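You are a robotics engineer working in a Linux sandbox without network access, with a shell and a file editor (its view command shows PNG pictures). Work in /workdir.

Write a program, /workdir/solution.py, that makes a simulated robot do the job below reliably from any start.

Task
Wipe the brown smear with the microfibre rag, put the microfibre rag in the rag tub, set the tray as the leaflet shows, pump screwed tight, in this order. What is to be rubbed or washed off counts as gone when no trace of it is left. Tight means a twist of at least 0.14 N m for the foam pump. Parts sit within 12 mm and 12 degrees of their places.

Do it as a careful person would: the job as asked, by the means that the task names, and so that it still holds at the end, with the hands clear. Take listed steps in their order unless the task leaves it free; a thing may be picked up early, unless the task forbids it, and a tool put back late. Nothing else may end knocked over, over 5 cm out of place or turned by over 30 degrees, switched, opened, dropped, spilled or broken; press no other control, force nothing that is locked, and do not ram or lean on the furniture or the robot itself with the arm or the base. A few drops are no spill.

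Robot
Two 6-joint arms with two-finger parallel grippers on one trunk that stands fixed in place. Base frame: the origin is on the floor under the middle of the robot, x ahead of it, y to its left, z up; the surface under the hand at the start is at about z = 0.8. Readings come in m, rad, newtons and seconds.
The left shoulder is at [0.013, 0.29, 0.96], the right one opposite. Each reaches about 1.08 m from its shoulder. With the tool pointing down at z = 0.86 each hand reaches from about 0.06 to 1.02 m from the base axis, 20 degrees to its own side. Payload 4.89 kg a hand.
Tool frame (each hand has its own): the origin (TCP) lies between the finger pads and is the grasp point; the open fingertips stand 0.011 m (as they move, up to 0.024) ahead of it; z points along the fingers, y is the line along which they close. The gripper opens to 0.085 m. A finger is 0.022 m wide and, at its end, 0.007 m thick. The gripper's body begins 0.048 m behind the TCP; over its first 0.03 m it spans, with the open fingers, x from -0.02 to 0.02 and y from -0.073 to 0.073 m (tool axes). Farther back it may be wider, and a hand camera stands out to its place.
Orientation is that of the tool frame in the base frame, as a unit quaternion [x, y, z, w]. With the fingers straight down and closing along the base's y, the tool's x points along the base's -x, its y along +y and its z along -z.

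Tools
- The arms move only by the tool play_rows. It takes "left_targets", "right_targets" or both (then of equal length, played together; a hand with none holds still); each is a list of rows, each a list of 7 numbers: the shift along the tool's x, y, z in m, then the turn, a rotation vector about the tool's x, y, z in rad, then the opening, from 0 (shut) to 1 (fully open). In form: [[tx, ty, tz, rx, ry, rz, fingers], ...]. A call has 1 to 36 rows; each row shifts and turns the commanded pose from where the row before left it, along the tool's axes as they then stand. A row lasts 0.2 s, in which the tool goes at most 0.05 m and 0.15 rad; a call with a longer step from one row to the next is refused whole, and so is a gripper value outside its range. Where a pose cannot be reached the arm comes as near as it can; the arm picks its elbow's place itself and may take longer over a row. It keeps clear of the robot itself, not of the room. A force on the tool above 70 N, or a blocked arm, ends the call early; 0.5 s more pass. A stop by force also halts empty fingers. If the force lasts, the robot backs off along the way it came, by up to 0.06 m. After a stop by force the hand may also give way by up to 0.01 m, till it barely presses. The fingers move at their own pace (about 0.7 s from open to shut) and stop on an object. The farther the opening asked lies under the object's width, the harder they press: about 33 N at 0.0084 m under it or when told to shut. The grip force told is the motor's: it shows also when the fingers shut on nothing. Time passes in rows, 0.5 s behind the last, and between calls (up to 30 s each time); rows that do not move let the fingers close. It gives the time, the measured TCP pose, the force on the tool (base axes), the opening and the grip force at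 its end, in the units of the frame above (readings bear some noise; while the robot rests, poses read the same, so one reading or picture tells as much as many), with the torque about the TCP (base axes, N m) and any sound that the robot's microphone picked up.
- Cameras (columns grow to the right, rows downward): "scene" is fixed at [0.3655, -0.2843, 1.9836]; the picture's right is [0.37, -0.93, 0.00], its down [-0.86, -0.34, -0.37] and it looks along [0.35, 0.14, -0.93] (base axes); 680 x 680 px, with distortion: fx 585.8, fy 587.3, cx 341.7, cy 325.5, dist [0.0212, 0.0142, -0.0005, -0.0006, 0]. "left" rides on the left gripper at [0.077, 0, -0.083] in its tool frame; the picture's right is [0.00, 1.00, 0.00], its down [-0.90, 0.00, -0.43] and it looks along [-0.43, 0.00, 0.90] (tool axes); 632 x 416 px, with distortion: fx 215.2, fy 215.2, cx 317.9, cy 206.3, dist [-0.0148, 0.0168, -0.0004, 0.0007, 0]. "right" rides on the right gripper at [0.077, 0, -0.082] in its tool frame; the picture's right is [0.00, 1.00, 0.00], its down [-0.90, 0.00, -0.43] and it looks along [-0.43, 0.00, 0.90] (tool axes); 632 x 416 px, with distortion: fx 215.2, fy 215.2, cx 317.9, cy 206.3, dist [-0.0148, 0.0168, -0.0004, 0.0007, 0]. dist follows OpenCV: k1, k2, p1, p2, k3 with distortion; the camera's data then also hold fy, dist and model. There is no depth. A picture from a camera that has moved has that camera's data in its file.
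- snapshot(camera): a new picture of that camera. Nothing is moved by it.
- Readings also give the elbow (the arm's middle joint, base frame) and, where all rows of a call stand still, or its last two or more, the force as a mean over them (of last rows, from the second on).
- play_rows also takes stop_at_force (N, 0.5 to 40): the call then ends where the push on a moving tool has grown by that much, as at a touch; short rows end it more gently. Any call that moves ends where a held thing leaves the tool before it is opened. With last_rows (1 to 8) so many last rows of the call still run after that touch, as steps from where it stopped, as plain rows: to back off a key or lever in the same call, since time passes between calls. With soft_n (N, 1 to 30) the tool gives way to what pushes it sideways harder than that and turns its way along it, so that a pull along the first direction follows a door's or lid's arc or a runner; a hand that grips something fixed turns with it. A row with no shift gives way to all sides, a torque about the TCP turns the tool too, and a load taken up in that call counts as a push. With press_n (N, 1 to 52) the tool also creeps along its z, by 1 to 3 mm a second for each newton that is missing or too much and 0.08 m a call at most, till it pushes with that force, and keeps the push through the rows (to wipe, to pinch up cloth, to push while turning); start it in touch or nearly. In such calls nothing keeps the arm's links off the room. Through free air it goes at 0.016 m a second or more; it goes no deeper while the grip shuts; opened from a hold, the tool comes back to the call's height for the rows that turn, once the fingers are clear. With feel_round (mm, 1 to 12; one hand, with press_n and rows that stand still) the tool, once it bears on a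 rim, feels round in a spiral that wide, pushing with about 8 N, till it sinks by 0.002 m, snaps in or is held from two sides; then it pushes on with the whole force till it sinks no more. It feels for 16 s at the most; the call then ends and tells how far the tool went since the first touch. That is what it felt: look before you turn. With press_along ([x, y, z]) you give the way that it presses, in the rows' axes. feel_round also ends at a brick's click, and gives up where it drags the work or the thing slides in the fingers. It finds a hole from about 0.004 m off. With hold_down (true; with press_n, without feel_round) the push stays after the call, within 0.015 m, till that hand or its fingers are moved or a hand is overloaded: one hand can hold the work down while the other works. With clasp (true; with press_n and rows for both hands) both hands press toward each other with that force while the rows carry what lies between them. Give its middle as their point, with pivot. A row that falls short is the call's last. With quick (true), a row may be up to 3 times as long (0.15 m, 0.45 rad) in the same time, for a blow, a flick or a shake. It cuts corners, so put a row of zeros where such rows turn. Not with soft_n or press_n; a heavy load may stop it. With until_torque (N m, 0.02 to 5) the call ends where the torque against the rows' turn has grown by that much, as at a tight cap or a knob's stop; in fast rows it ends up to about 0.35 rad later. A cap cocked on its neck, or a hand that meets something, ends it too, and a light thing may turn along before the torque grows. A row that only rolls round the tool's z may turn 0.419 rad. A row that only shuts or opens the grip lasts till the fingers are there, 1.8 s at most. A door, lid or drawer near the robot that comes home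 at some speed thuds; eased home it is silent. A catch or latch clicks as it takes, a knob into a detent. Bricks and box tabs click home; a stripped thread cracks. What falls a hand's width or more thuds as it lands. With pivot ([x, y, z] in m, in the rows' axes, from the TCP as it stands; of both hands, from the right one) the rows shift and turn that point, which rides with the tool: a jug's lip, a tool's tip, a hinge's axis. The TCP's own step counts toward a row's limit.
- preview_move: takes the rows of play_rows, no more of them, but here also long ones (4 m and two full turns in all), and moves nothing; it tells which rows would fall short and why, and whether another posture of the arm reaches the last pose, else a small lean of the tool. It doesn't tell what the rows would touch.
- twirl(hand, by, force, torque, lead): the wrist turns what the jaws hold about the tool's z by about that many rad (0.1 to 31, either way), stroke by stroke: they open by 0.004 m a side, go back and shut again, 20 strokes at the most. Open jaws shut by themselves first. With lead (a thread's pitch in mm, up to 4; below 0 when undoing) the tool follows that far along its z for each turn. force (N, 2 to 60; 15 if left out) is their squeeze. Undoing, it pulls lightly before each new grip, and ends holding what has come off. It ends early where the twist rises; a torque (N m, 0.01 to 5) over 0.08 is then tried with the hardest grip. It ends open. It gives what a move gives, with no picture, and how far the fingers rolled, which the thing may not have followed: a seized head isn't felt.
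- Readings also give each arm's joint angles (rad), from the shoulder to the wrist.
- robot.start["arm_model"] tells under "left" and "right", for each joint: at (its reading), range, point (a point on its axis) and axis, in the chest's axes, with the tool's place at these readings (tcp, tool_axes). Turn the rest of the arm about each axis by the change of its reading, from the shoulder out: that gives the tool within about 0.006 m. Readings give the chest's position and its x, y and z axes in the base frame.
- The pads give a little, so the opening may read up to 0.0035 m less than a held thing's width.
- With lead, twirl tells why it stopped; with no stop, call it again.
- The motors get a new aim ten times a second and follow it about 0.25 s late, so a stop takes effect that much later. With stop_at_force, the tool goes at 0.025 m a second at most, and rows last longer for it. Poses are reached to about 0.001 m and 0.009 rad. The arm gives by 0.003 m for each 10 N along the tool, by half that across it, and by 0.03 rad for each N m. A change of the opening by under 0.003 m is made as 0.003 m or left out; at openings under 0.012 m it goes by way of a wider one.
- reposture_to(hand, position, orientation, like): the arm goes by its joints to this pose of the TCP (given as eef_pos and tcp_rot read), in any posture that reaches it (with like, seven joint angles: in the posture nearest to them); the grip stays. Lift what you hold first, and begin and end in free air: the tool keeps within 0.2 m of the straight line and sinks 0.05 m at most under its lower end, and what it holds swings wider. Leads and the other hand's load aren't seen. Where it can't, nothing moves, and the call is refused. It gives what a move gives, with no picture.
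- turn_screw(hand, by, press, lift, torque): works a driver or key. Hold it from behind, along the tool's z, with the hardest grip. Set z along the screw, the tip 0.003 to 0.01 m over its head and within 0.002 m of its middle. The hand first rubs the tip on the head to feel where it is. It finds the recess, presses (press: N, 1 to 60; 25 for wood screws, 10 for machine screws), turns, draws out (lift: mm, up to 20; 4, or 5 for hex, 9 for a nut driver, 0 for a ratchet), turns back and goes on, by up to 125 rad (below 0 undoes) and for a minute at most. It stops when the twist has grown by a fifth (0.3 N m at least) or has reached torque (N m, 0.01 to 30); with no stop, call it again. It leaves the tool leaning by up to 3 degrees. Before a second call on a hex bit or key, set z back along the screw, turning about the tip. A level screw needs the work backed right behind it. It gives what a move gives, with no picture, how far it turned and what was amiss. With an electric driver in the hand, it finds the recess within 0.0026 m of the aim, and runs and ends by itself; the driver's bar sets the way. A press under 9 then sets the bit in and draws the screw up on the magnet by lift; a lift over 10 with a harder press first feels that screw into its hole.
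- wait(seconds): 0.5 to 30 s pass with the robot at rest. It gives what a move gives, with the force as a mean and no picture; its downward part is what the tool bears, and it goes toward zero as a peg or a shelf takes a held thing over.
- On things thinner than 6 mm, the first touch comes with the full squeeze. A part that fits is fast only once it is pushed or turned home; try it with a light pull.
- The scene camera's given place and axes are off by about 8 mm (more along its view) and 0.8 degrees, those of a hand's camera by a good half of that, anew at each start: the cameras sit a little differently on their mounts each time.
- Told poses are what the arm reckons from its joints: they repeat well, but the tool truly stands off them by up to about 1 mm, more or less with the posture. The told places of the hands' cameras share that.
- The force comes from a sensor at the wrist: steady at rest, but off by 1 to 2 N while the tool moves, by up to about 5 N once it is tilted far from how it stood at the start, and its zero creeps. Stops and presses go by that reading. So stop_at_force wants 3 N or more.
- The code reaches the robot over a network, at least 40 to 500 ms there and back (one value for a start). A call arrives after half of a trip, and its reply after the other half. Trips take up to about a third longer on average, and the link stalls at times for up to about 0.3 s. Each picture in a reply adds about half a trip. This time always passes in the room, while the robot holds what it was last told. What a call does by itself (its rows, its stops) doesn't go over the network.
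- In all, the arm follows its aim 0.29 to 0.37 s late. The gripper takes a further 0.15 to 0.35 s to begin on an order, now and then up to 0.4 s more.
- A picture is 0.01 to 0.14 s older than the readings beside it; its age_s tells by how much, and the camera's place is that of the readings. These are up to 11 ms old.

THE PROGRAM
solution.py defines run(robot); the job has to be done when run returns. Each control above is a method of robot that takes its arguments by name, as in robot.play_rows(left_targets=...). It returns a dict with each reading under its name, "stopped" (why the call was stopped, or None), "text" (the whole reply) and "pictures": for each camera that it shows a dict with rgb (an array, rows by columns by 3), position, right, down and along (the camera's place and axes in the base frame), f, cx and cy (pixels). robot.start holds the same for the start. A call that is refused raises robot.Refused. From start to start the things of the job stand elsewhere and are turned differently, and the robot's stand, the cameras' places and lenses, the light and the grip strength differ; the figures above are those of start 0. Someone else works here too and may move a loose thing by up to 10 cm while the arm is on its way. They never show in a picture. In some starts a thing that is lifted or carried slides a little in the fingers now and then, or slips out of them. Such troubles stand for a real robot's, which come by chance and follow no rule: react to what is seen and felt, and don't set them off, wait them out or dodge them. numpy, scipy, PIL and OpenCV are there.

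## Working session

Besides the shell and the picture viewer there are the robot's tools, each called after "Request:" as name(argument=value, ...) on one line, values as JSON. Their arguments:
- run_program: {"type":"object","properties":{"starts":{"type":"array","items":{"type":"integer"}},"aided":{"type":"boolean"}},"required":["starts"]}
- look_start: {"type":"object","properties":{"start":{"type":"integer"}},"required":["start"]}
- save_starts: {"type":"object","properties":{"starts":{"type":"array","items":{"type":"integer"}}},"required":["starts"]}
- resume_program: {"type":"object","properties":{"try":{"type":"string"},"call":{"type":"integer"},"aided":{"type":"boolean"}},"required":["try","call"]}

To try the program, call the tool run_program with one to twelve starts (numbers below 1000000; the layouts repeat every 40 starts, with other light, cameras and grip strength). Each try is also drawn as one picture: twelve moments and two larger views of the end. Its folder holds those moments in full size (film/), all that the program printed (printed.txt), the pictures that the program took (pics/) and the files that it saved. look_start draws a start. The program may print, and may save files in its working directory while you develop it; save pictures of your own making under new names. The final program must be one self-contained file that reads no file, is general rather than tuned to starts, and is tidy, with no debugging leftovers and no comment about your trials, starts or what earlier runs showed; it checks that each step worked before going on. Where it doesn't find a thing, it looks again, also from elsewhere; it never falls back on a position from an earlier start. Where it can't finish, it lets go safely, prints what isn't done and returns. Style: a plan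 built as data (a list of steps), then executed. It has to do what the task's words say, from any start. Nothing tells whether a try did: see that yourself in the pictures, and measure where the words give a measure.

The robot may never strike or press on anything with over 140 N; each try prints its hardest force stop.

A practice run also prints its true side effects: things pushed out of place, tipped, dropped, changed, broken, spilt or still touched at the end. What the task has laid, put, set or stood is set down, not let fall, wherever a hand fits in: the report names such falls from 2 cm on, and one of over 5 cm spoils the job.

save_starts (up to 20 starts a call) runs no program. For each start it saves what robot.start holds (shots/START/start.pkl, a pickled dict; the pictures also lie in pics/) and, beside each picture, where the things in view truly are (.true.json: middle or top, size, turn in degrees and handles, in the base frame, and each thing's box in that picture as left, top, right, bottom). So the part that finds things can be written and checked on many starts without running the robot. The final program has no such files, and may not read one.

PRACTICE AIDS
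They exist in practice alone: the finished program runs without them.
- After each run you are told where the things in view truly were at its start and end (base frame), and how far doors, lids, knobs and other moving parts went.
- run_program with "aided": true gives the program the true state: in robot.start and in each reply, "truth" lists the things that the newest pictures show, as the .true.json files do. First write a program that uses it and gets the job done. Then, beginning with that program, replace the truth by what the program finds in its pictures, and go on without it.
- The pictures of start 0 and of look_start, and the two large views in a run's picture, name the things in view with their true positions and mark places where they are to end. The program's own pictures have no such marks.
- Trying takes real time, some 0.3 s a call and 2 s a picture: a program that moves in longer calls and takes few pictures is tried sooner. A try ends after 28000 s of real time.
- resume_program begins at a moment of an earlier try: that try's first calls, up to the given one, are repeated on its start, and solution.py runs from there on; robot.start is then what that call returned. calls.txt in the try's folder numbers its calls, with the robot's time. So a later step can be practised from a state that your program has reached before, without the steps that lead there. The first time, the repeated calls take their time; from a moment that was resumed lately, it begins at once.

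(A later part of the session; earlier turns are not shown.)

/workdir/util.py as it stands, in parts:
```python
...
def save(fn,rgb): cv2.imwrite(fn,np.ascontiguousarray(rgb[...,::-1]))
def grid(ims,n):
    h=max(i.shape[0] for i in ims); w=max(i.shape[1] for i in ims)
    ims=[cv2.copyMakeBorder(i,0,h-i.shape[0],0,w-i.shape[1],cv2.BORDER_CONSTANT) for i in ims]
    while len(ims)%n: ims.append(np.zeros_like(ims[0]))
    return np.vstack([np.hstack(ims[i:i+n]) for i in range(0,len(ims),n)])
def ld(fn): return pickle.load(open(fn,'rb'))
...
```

```bash
cd /workdir && cat util.py && cat kin.py && cat base.py && cat truth.py && cat show.py && ls runs shots | head -80
```

```text
import numpy as np, cv2, pickle
def load(s): return pickle.load(open(f'/workdir/shots/{s}/start.pkl','rb'))
def project(cam,P):
    P=np.asarray(P,float); d=P-np.asarray(cam['position'])
    z=d@np.asarray(cam['along']); x=d@np.asarray(cam['right'])/z; y=d@np.asarray(cam['down'])/z
    k1,k2,p1,p2,k3=cam.get('dist',[0]*5); r2=x*x+y*y
    g=1+k1*r2+k2*r2*r2+k3*r2**3
    xd=x*g+2*p1*x*y+p2*(r2+2*x*x); yd=y*g+p1*(r2+2*y*y)+2*p2*x*y
    return np.stack([cam['f']*xd+cam['cx'],cam.get('fy',cam['f'])*yd+cam['cy']],-1)
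def ortho(cam,x0,x1,y0,y1,z,res):
    xs=np.arange(x1,x0,-res); ys=np.arange(y1,y0,-res)
    X,Y=np.meshgrid(xs,ys,indexing='ij')
    uv=project(cam,np.stack([X,Y,np.full_like(X,z)],-1)).astype(np.float32)
    return cv2.remap(cam['rgb'],uv[...,0],uv[...,1],cv2.INTER_CUBIC)
def save(fn,rgb): cv2.imwrite(fn,np.ascontiguousarray(rgb[...,::-1]))
def grid(ims,n):
    h=max(i.shape[0] for i in ims); w=max(i.shape[1] for i in ims)
    ims=[cv2.copyMakeBorder(i,0,h-i.shape[0],0,w-i.shape[1],cv2.BORDER_CONSTANT) for i in ims]
    while len(ims)%n: ims.append(np.zeros_like(ims[0]))
    return np.vstack([np.hstack(ims[i:i+n]) for i in range(0,len(ims),n)])
def ld(fn): return pickle.load(open(fn,'rb'))
def ray(cam,uv):
    K=np.array([[cam['f'],0,cam['cx']],[0,cam.get('fy',cam['f']),cam['cy']],[0,0,1.]])
    n=cv2.undistortPoints(np.array(uv,float).reshape(-1,1,2),K,np.array(cam['dist'],float)).reshape(-1,2)
    d=n[:,:1]*cam['right']+n[:,1:]*cam['down']+cam['along']
    return (d/np.linalg.norm(d,axis=1,keepdims=True)).squeeze()
def onz(cam,uv,z):
    d=ray(cam,uv); return cam['position']+d*((z-cam['position'][2])/d[...,2])[...,None]
def tri(obs):
    A=np.zeros((3,3)); b=np.zeros(3)
    for c,uv in obs:
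        d=ray(c,uv); M=np.eye(3)-np.outer(d,d); A+=M; b+=M@c['position']
    return np.linalg.solve(A,b)
def bright(im):
    return np.clip(im*(230/np.percentile(im,99)),0,255).astype(np.uint8)
import numpy as np
from scipy.spatial.transform import Rotation as Rot
DOWN=np.diag([-1.,1,-1]); UP=np.array([0,0,1.])
def rz(a): return Rot.from_rotvec([0,0,a]).as_matrix()
def ry(a): return Rot.from_rotvec([0,a,0]).as_matrix()
def rx(a): return Rot.from_rotvec([a,0,0]).as_matrix()
SIDE={'left':-1,'right':1}
def ik(h,p,R):
    s=SIDE[h]; w=p-0.2421*R[:,2]-np.array([0.06,-s*0.42,0.96]); rr=np.hypot(w[0],w[1])
    if rr<0.2: return None
    a=np.arctan2(w[1],w[0])-s*np.arcsin(0.134/rr)
    M=rz(-a)@R@DOWN
    phi=np.arcsin(-M[1,2]); psi=np.arctan2(M[0,2],M[2,2]); rho=-np.arctan2(M[1,0],M[1,1])
    x=np.sqrt(rr*rr-0.134**2)-0.1*np.cos(psi); z=w[2]+0.1*np.sin(psi)
    c=(x*x+z*z-0.425**2-0.392**2)/(2*0.425*0.392)
    if c>0.995: return None
    q3=np.arccos(c); q2=np.arctan2(x,z)-np.arctan2(0.392*np.sin(q3),0.425+0.392*c)
    return np.array([a,q2,q3,psi,phi,rho])
def fk(h,q):
    s=SIDE[h]; a,q2,q3,psi,phi,rho=q
    R=rz(a)@ry(psi)@rx(phi)@DOWN@rz(rho)
    w=np.array([0.425*np.sin(q2)+0.392*np.sin(q2+q3)+0.1*np.cos(psi),s*0.134,0.425*np.cos(q2)+0.392*np.cos(q2+q3)-0.1*np.sin(psi)])
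    return np.array([0.06,-s*0.42,0.96])+rz(a)@w+0.2421*R[:,2],R
import numpy as np, cv2, pickle, os, time
from scipy.spatial.transform import Rotation as Rot
DOWN=np.diag([-1.,1,-1])
def rz(a): return Rot.from_rotvec([0,0,a]).as_matrix()
def ry(a): return Rot.from_rotvec([0,a,0]).as_matrix()
def rx(a): return Rot.from_rotvec([a,0,0]).as_matrix()
def tool(yaw=0,tilt=0,roll=0):
    return rz(np.radians(yaw))@ry(-np.radians(tilt))@DOWN@rz(np.radians(roll))
class R:
    def __init__(s,robot):
        s.r=robot; s.st=dict(robot.start); s.n=0
        s.open={h:min(1,s.st[h+'_width']/0.085) for h in('left','right')}
    def upd(s,o):
        s.st.update(o); return o
    def pose(s,h): return np.array(s.st[h+'_eef_pos']),Rot.from_quat(s.st[h+'_tcp_rot']).as_matrix()
    def rows(s,h,ways,step=0.04,ang=0.13):
        p,Rm=s.pose(h); rows=[]
        for (q,Q) in ways:
            q=np.array(q,float); Q=Rm if Q is None else Q
            rv=Rot.from_matrix(Rm.T@Q).as_rotvec()
            n=max(1,int(np.ceil(max(np.linalg.norm(q-p)/step,np.linalg.norm(rv)/ang))))
            for i in range(n):
                Ri=Rm@Rot.from_rotvec(rv*i/n).as_matrix()
                rows.append([*(Ri.T@(q-p)/n),*(rv/n),s.open[h]])
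            p,Rm=q,Q
        return [[float(x) for x in r] for r in rows]
    def go(s,h,p,Q=None,step=0.04,ang=0.13,**kw):
        return s.path(h,[(p,Q)],step,ang,**kw)
    def path(s,h,ways,step=0.04,ang=0.13,**kw):
        rows=s.rows(h,ways,step,ang)
        for i in range(0,len(rows),36):
            o=s.upd(s.r.play_rows(**{h+'_targets':rows[i:i+36]},**kw))
            if o['stopped']: print('stopped',o['stopped']); break
        return o
    def grip(s,h,w,**kw):
        s.open[h]=float(np.clip(w/0.085,0,1))
        return s.upd(s.r.play_rows(**{h+'_targets':[[0,0,0,0,0,0,s.open[h]]]},**kw))
    def snap(s,cam,name=None):
        o=s.upd(s.r.snapshot(camera=cam)); c=o['pictures'][cam]
        if name:
            pickle.dump(dict(cam=dict(c),truth=o.get('truth'),st={k:v for k,v in s.st.items() if k not in('pictures',)}),open(name+'.pkl','wb'))
        return c
    def say(s,h,tag=''):
        st=s.st; print(tag,'t',st['time'],h,st[h+'_eef_pos'],'F',st[h+'_contact_force'],'T',st[h+'_ft_torque'],'w',st[h+'_width'],st[h+'_grasp_force'])
def look_from(campos,yaw,pitch):
    """tool pose with the camera at campos looking pitch degrees from straight down"""
    Q=tool(yaw,pitch-25.5)
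    return np.array(campos)-Q@np.array([0.077,0,-0.083]),Q
import sys; sys.path.insert(0,'/workdir')
from kin import ik,fk
def jgo(r,h,p,Q,**kw):
    q0=ik(h,*r.pose(h)); q1=ik(h,np.array(p,float),Q)
    n=int(np.ceil(max(np.linalg.norm(np.array(p)-r.pose(h)[0])/0.03,np.abs(q1-q0).max()/0.1)))+1
    return r.path(h,[fk(h,q0+(q1-q0)*(i+1)/n) for i in range(n)],0.049,0.149,**kw)
def tr(r,name,k=0): return [t for t in r.st['truth'] if t['name']==name][k]
def tail(o): print('   ',o['stopped'],[l for l in o['text'].split('\n') if not l.startswith(('left_','right_','chest','time','truth','left joints','right joints'))])
np.set_printoptions(precision=4,suppress=True,linewidth=160)
import json,pickle,numpy as np
def things(s):
    out={}
    seen=[]
    for c in ('scene','right','left'):
        d=json.load(open(f'shots/{s}/pics/000_{c}.true.json'))
        for t in d['things']:
            key=(t['name'],tuple(t.get('centre',t.get('top'))))
            if key in seen: continue
            seen.append(key); out.setdefault(t['name'],[]).append(t)
    return out
import sys
from util import *
def ld(fn): return pickle.load(open(fn,'rb'))
def bright(im):
    return np.clip(im*(230/np.percentile(im,99)),0,255).astype(np.uint8)
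if __name__=='__main__':
    d=sys.argv[1]; sc=float(sys.argv[2]); n=int(sys.argv[3])
    ims=[]
    for nm in sys.argv[4:]:
        im=bright(ld(f'{d}/{nm}.pkl')['cam']['rgb'])
        im=cv2.resize(im,None,fx=sc,fy=sc,interpolation=cv2.INTER_CUBIC)
        cv2.putText(im,nm,(5,20),0,0.6,(255,255,0),2); ims.append(im)
    save('v/a.png',grid(ims,n))
runs:
003_start0
004_start0
005_start0
006_start0
007_start0
008_start0
009_start0
010_start0
011_start0
012_start0
013_start0
013_start12
013_start17
013_start2
013_start21
013_start22
013_start27
013_start29
013_start3
013_start32
013_start39
013_start5

shots:
0
1
10
11
12
13
14
15
16
17
18
19
2
20
21
22
23
24
25
26
27
28
29
3
30
31
32
33
34
35
36
37
38
39
4
5
6
7
8
9
```

```bash
cd /workdir && cat solution.py && ls runs/013_start0 && cat shots/0/pics/*scene.true.json | head -100
```

```text
import numpy as np, cv2, pickle, os, time
from scipy.spatial.transform import Rotation as Rot
DOWN=np.diag([-1.,1,-1])
def rz(a): return Rot.from_rotvec([0,0,a]).as_matrix()
def ry(a): return Rot.from_rotvec([0,a,0]).as_matrix()
def rx(a): return Rot.from_rotvec([a,0,0]).as_matrix()
def tool(yaw=0,tilt=0,roll=0):
    return rz(np.radians(yaw))@ry(-np.radians(tilt))@DOWN@rz(np.radians(roll))
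class R:
    def __init__(s,robot):
        s.r=robot; s.st=dict(robot.start); s.n=0
        s.open={h:min(1,s.st[h+'_width']/0.085) for h in('left','right')}
    def upd(s,o):
        s.st.update(o); return o
    def pose(s,h): return np.array(s.st[h+'_eef_pos']),Rot.from_quat(s.st[h+'_tcp_rot']).as_matrix()
    def rows(s,h,ways,step=0.04,ang=0.13):
        p,Rm=s.pose(h); rows=[]
        for (q,Q) in ways:
            q=np.array(q,float); Q=Rm if Q is None else Q
            rv=Rot.from_matrix(Rm.T@Q).as_rotvec()
            n=max(1,int(np.ceil(max(np.linalg.norm(q-p)/step,np.linalg.norm(rv)/ang))))
            for i in range(n):
                Ri=Rm@Rot.from_rotvec(rv*i/n).as_matrix()
                rows.append([*(Ri.T@(q-p)/n),*(rv/n),s.open[h]])
            p,Rm=q,Q
        return [[float(x) for x in r] for r in rows]
    def go(s,h,p,Q=None,step=0.04,ang=0.13,**kw):
        return s.path(h,[(p,Q)],step,ang,**kw)
    def path(s,h,ways,step=0.04,ang=0.13,**kw):
        rows=s.rows(h,ways,step,ang)
        for i in range(0,len(rows),36):
            o=s.upd(s.r.play_rows(**{h+'_targets':rows[i:i+36]},**kw))
            if o['stopped']: print('stopped',o['stopped']); break
        return o
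    def grip(s,h,w,**kw):
        s.open[h]=float(np.clip(w/0.085,0,1))
        return s.upd(s.r.play_rows(**{h+'_targets':[[0,0,0,0,0,0,s.open[h]]]},**kw))
    def snap(s,cam,name=None):
        o=s.upd(s.r.snapshot(camera=cam)); c=o['pictures'][cam]
        if name:
            pickle.dump(dict(cam=dict(c),truth=o.get('truth'),st={k:v for k,v in s.st.items() if k not in('pictures',)}),open(name+'.pkl','wb'))
        return c
    def say(s,h,tag=''):
        st=s.st; print(tag,'t',st['time'],h,st[h+'_eef_pos'],'F',st[h+'_contact_force'],'T',st[h+'_ft_torque'],'w',st[h+'_width'],st[h+'_grasp_force'])
def look_from(campos,yaw,pitch):
    """tool pose with the camera at campos looking pitch degrees from straight down"""
    Q=tool(yaw,pitch-25.5)
    return np.array(campos)-Q@np.array([0.077,0,-0.083]),Q
import sys; sys.path.insert(0,'/workdir')
from kin import ik,fk
def jgo(r,h,p,Q,**kw):
    q0=ik(h,*r.pose(h)); q1=ik(h,np.array(p,float),Q)
    n=int(np.ceil(max(np.linalg.norm(np.array(p)-r.pose(h)[0])/0.03,np.abs(q1-q0).max()/0.1)))+1
    return r.path(h,[fk(h,q0+(q1-q0)*(i+1)/n) for i in range(n)],0.049,0.149,**kw)
def tr(r,name,k=0): return [t for t in r.st['truth'] if t['name']==name][k]
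def tail(o): print('   ',o['stopped'],[l for l in o['text'].split('\n') if not l.startswith(('left_','right_','chest','time','truth','left joints','right joints'))])
np.set_printoptions(precision=4,suppress=True,linewidth=160)
def run(robot):
    r=R(robot); t0=time.time(); L='left'; H='right'
    tray=np.array(tr(r,'guest tray')['centre'])
    def aim(yaw,pitch,d):
        Q=tool(yaw,pitch-25.5); v=Q@np.array([-0.43,0,0.9])+0.3*Q@np.array([0.9,0,0.43]); v/=np.linalg.norm(v)
        return look_from(tray-d*v,yaw,pitch)
    jgo(r,L,*look_from([0.42,0.25,1.22],0,18)); r.snap(L,'L0')
    for i,v in enumerate([look_from([0.45,-0.45,1.22],0,18),look_from([0.70,-0.58,1.2],0,40),look_from([0.68,-0.22,1.2],-10,38),aim(-70,25,0.32),aim(80,35,0.32)]):
        jgo(r,H,*v); r.snap(H,f'R{i}')
    jgo(r,H,[0.45,-0.5,1.15],tool())
    for i,v in enumerate([look_from([0.68,0.27,1.2],5,40),look_from([0.66,0.02,1.2],10,38),aim(70,25,0.32),aim(-80,35,0.32)]):
        jgo(r,L,*v); r.snap(L,f'L{i+1}')
    print(round(time.time()-t0),round(t0)%100000)
L0.pkl
L1.pkl
L2.pkl
L3.pkl
L4.pkl
R0.pkl
R1.pkl
R2.pkl
R3.pkl
R4.pkl
calls.txt
film
film.png
pics
printed.txt
solution.py
{"time_s": 0.0, "things": [{"name": "microfibre rag", "centre": [0.696, -0.151, 0.807], "corners": [[0.805, -0.185, 0.806], [0.786, -0.089, 0.805], [0.589, -0.116, 0.805], [0.605, -0.214, 0.805]], "top_z": 0.815, "own_corners": [[0.589, -0.116, 0.805], [0.586, -0.128, 0.808], [0.782, -0.091, 0.807], [0.786, -0.089, 0.805]], "lies_open": 0.53, "box": [310, 320, 379, 416]}, {"name": "brown smear", "centre": [0.678, 0.135, 0.8], "size": [0.17, 0.105, 0.001], "yaw": -90.0, "tilt": 0, "foot_top_z": [0.8, 0.801], "box": [184, 303, 254, 362]}, {"name": "tub", "top": [0.733, 0.368, 0.804], "size": [0.134, 0.214], "yaw": -75.0}, {"name":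 "guest tray", "centre": [0.7, -0.151, 0.812], "size": [0.308, 0.308, 0.024], "yaw": -89.0, "tilt": 0, "foot_top_z": [0.8, 0.824], "box": [271, 296, 409, 439]}, {"name": "foam wash bottle", "centre": [0.959, -0.454, 0.862], "size": [0.054, 0.054, 0.125], "yaw": -127.0, "tilt": 0, "foot_top_z": [0.8, 0.925], "box": [508, 280, 547, 322]}, {"name": "miniature block", "centre": [0.699, -0.393, 0.812], "size": [0.125, 0.042, 0.024], "yaw": -114.0, "tilt": 0, "foot_top_z": [0.8, 0.824], "box": [430, 379, 489, 440]}, {"name": "body lotion miniature", "centre": [1.042, -0.546, 0.841], "size": [0.027, 0.027, 0.082], "yaw": -170.0, "tilt": 0, "foot_top_z": [0.8, 0.882], "box": [565, 272, 591, 299]}, {"name": "mouth rinse miniature", "centre": [0.891, -0.455, 0.841], "size": [0.027, 0.027, 0.082], "yaw": 96.0, "tilt": 0, "foot_top_z": [0.8, 0.882], "box": [506, 320, 528, 345]}, {"name": "face gel miniature", "centre": [0.521, -0.405, 0.841], "size": [0.027, 0.027, 0.082], "yaw": 45.0, "tilt": 0, "foot_top_z": [0.8, 0.882]}, {"name": "tooth glass", "centre": [0.884, 0.131, 0.843], "size": [0.052, 0.052, 0.085], "yaw": -58.0, "tilt": 0, "foot_top_z": [0.8, 0.885], "box": [243, 221, 271, 259]}, {"name": "glass cover", "centre": [0.793, 0.135, 0.808], "size": [0.058, 0.058, 0.016], "yaw": -66.0, "tilt": 0, "foot_top_z": [0.8, 0.816], "box": [227, 268, 255, 295]}, {"name": "tooth glass", "centre": [0.99, 0.126, 0.843], "size": [0.052, 0.052, 0.085], "yaw": 9.0, "tilt": 0, "foot_top_z": [0.8, 0.885], "box": [266, 182, 291, 221]}, {"name": "glass cover", "centre": [0.687, 0.145, 0.808], "size": [0.058, 0.058, 0.016], "yaw": -147.0, "tilt": 0, "foot_top_z": [0.8, 0.816], "box": [201, 309, 230, 336]}, {"name": "china dish", "centre": [0.696, -0.541, 0.808], "size": [0.078, 0.055, 0.016], "yaw":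 92.0, "tilt": 0, "foot_top_z": [0.8, 0.816], "box": [506, 419, 550, 457]}, {"name": "guest soap", "centre": [0.724, -0.677, 0.811], "size": [0.06, 0.038, 0.022], "yaw": 68.0, "tilt": 0, "foot_top_z": [0.8, 0.822], "box": [582, 435, 618, 469]}, {"name": "foam pump", "centre": [0.802, -0.525, 0.811], "size": [0.037, 0.053, 0.165], "yaw": -30.0, "tilt": 78, "foot_top_z": [0.768, 0.853], "box": [505, 358, 571, 421]}]}
```

```bash
cd /workdir && python3 show.py runs/013_start0 1 2 L0 R0 L1 R1 L2 R2 L3 R3 L4 R4
```

```text
(no output)
```

View /workdir/v/a.png

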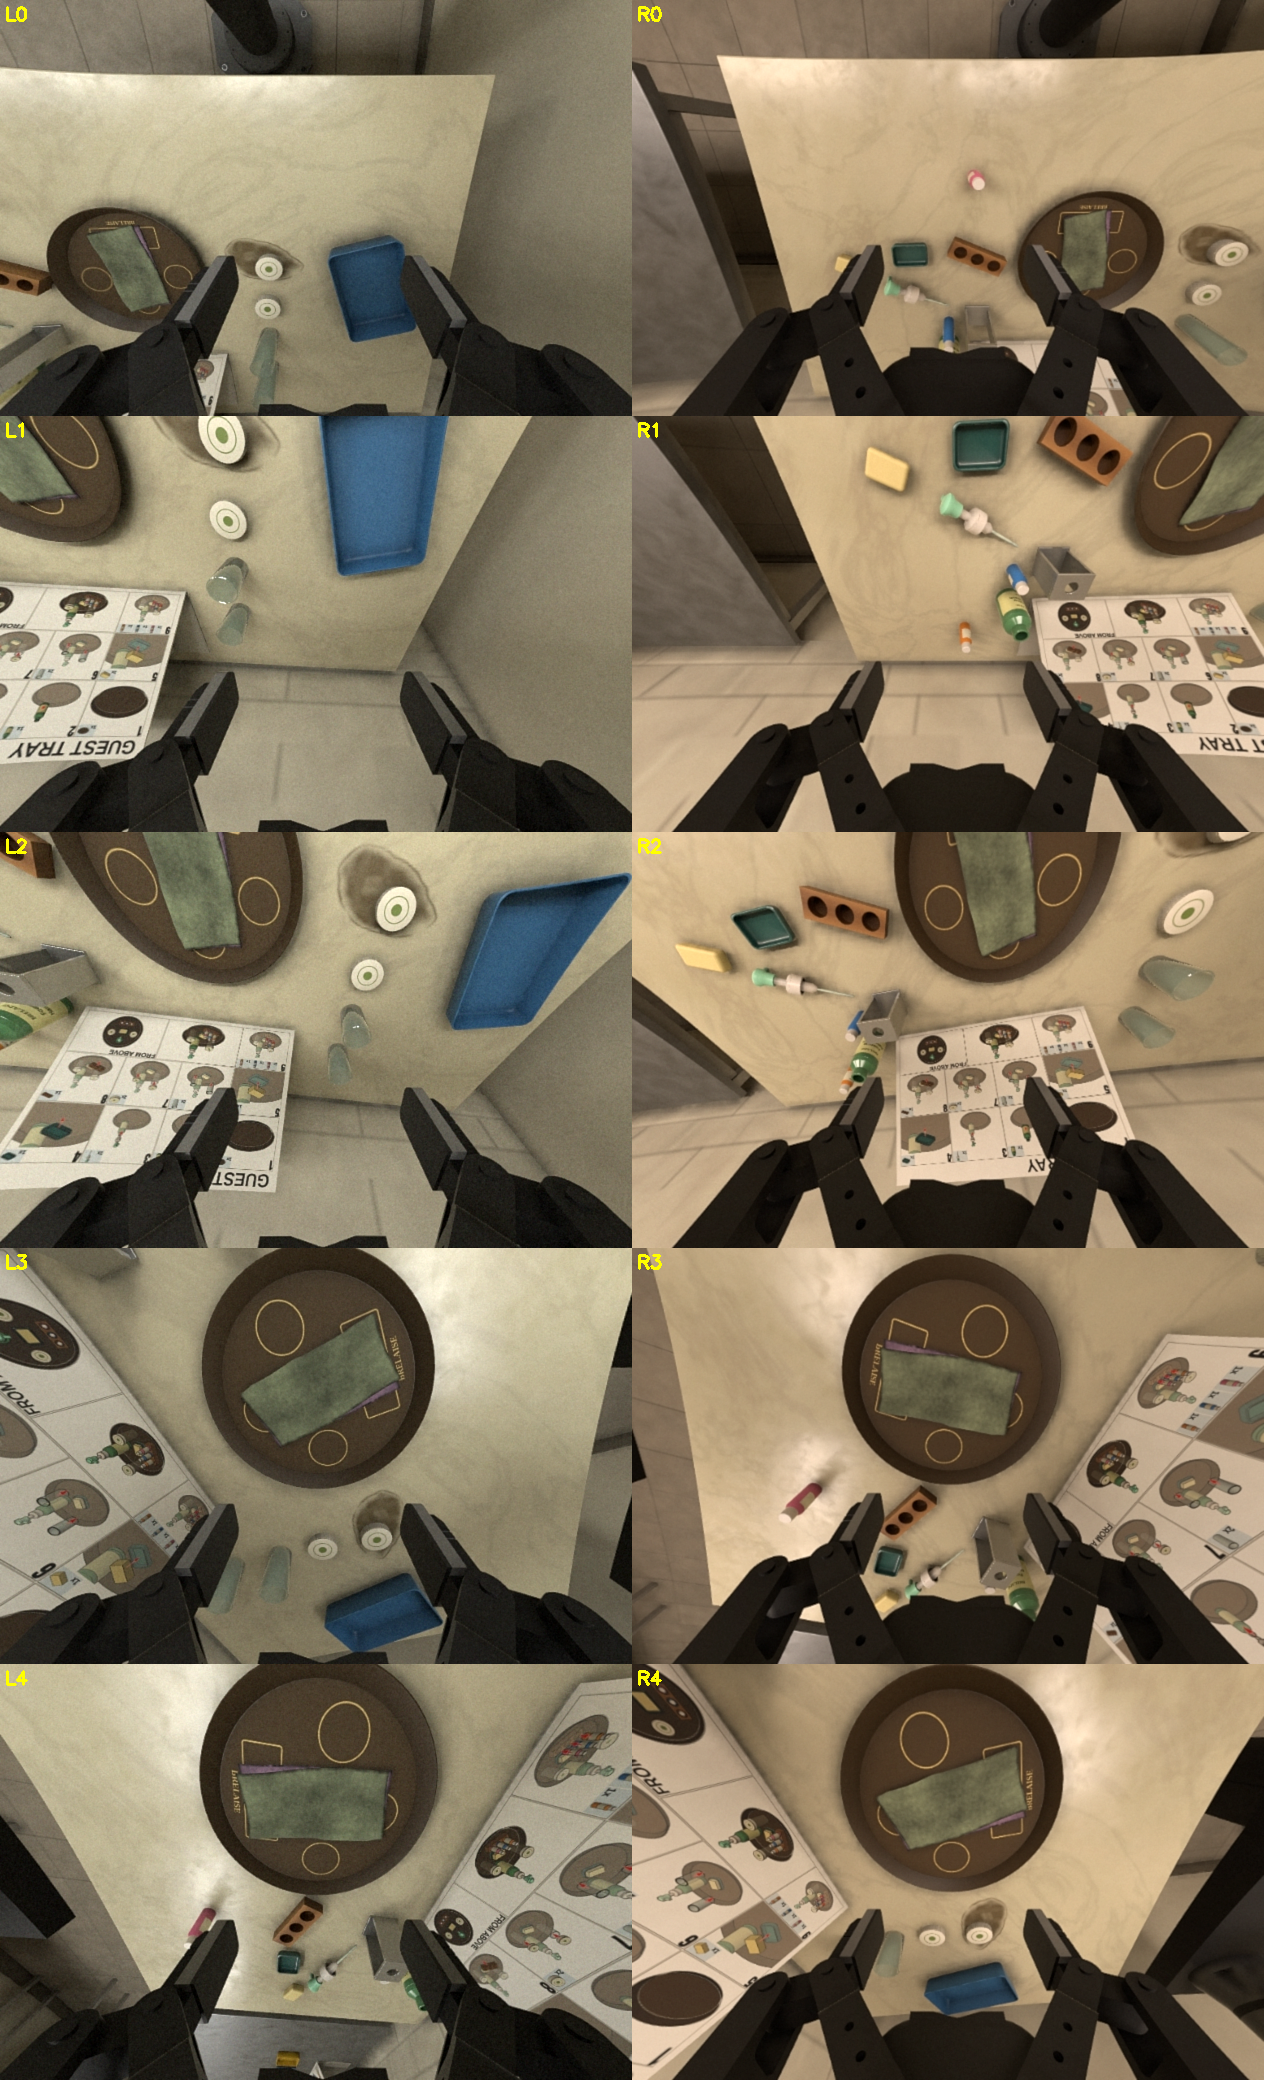

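```bash
cd /workdir && cat > mont.py <<'E'
import sys
from util import *
names=sys.argv[1].split(','); starts=sys.argv[2].split(','); n=int(sys.argv[3]); pre=sys.argv[4] if len(sys.argv)>4 else '013'
ims=[]
for s in starts:
    for nm in names:
        im=ld(f'runs/{pre}_start{s}/{nm}.pkl')['cam']['rgb'][:300].copy()
        cv2.putText(im,f'{s} {nm}',(5,20),0,0.6,(255,255,0),2); ims.append(im)
save('v/a.png',grid(ims,n))
E
python3 mont.py R1 2,3,5,12,17,21,22,27,29,32,39,0 2; cp v/a.png v/b.png; python3 mont.py L1 2,3,5,12,17,21,22,27,29,32,39,0 2
```

```text
(no output)
```

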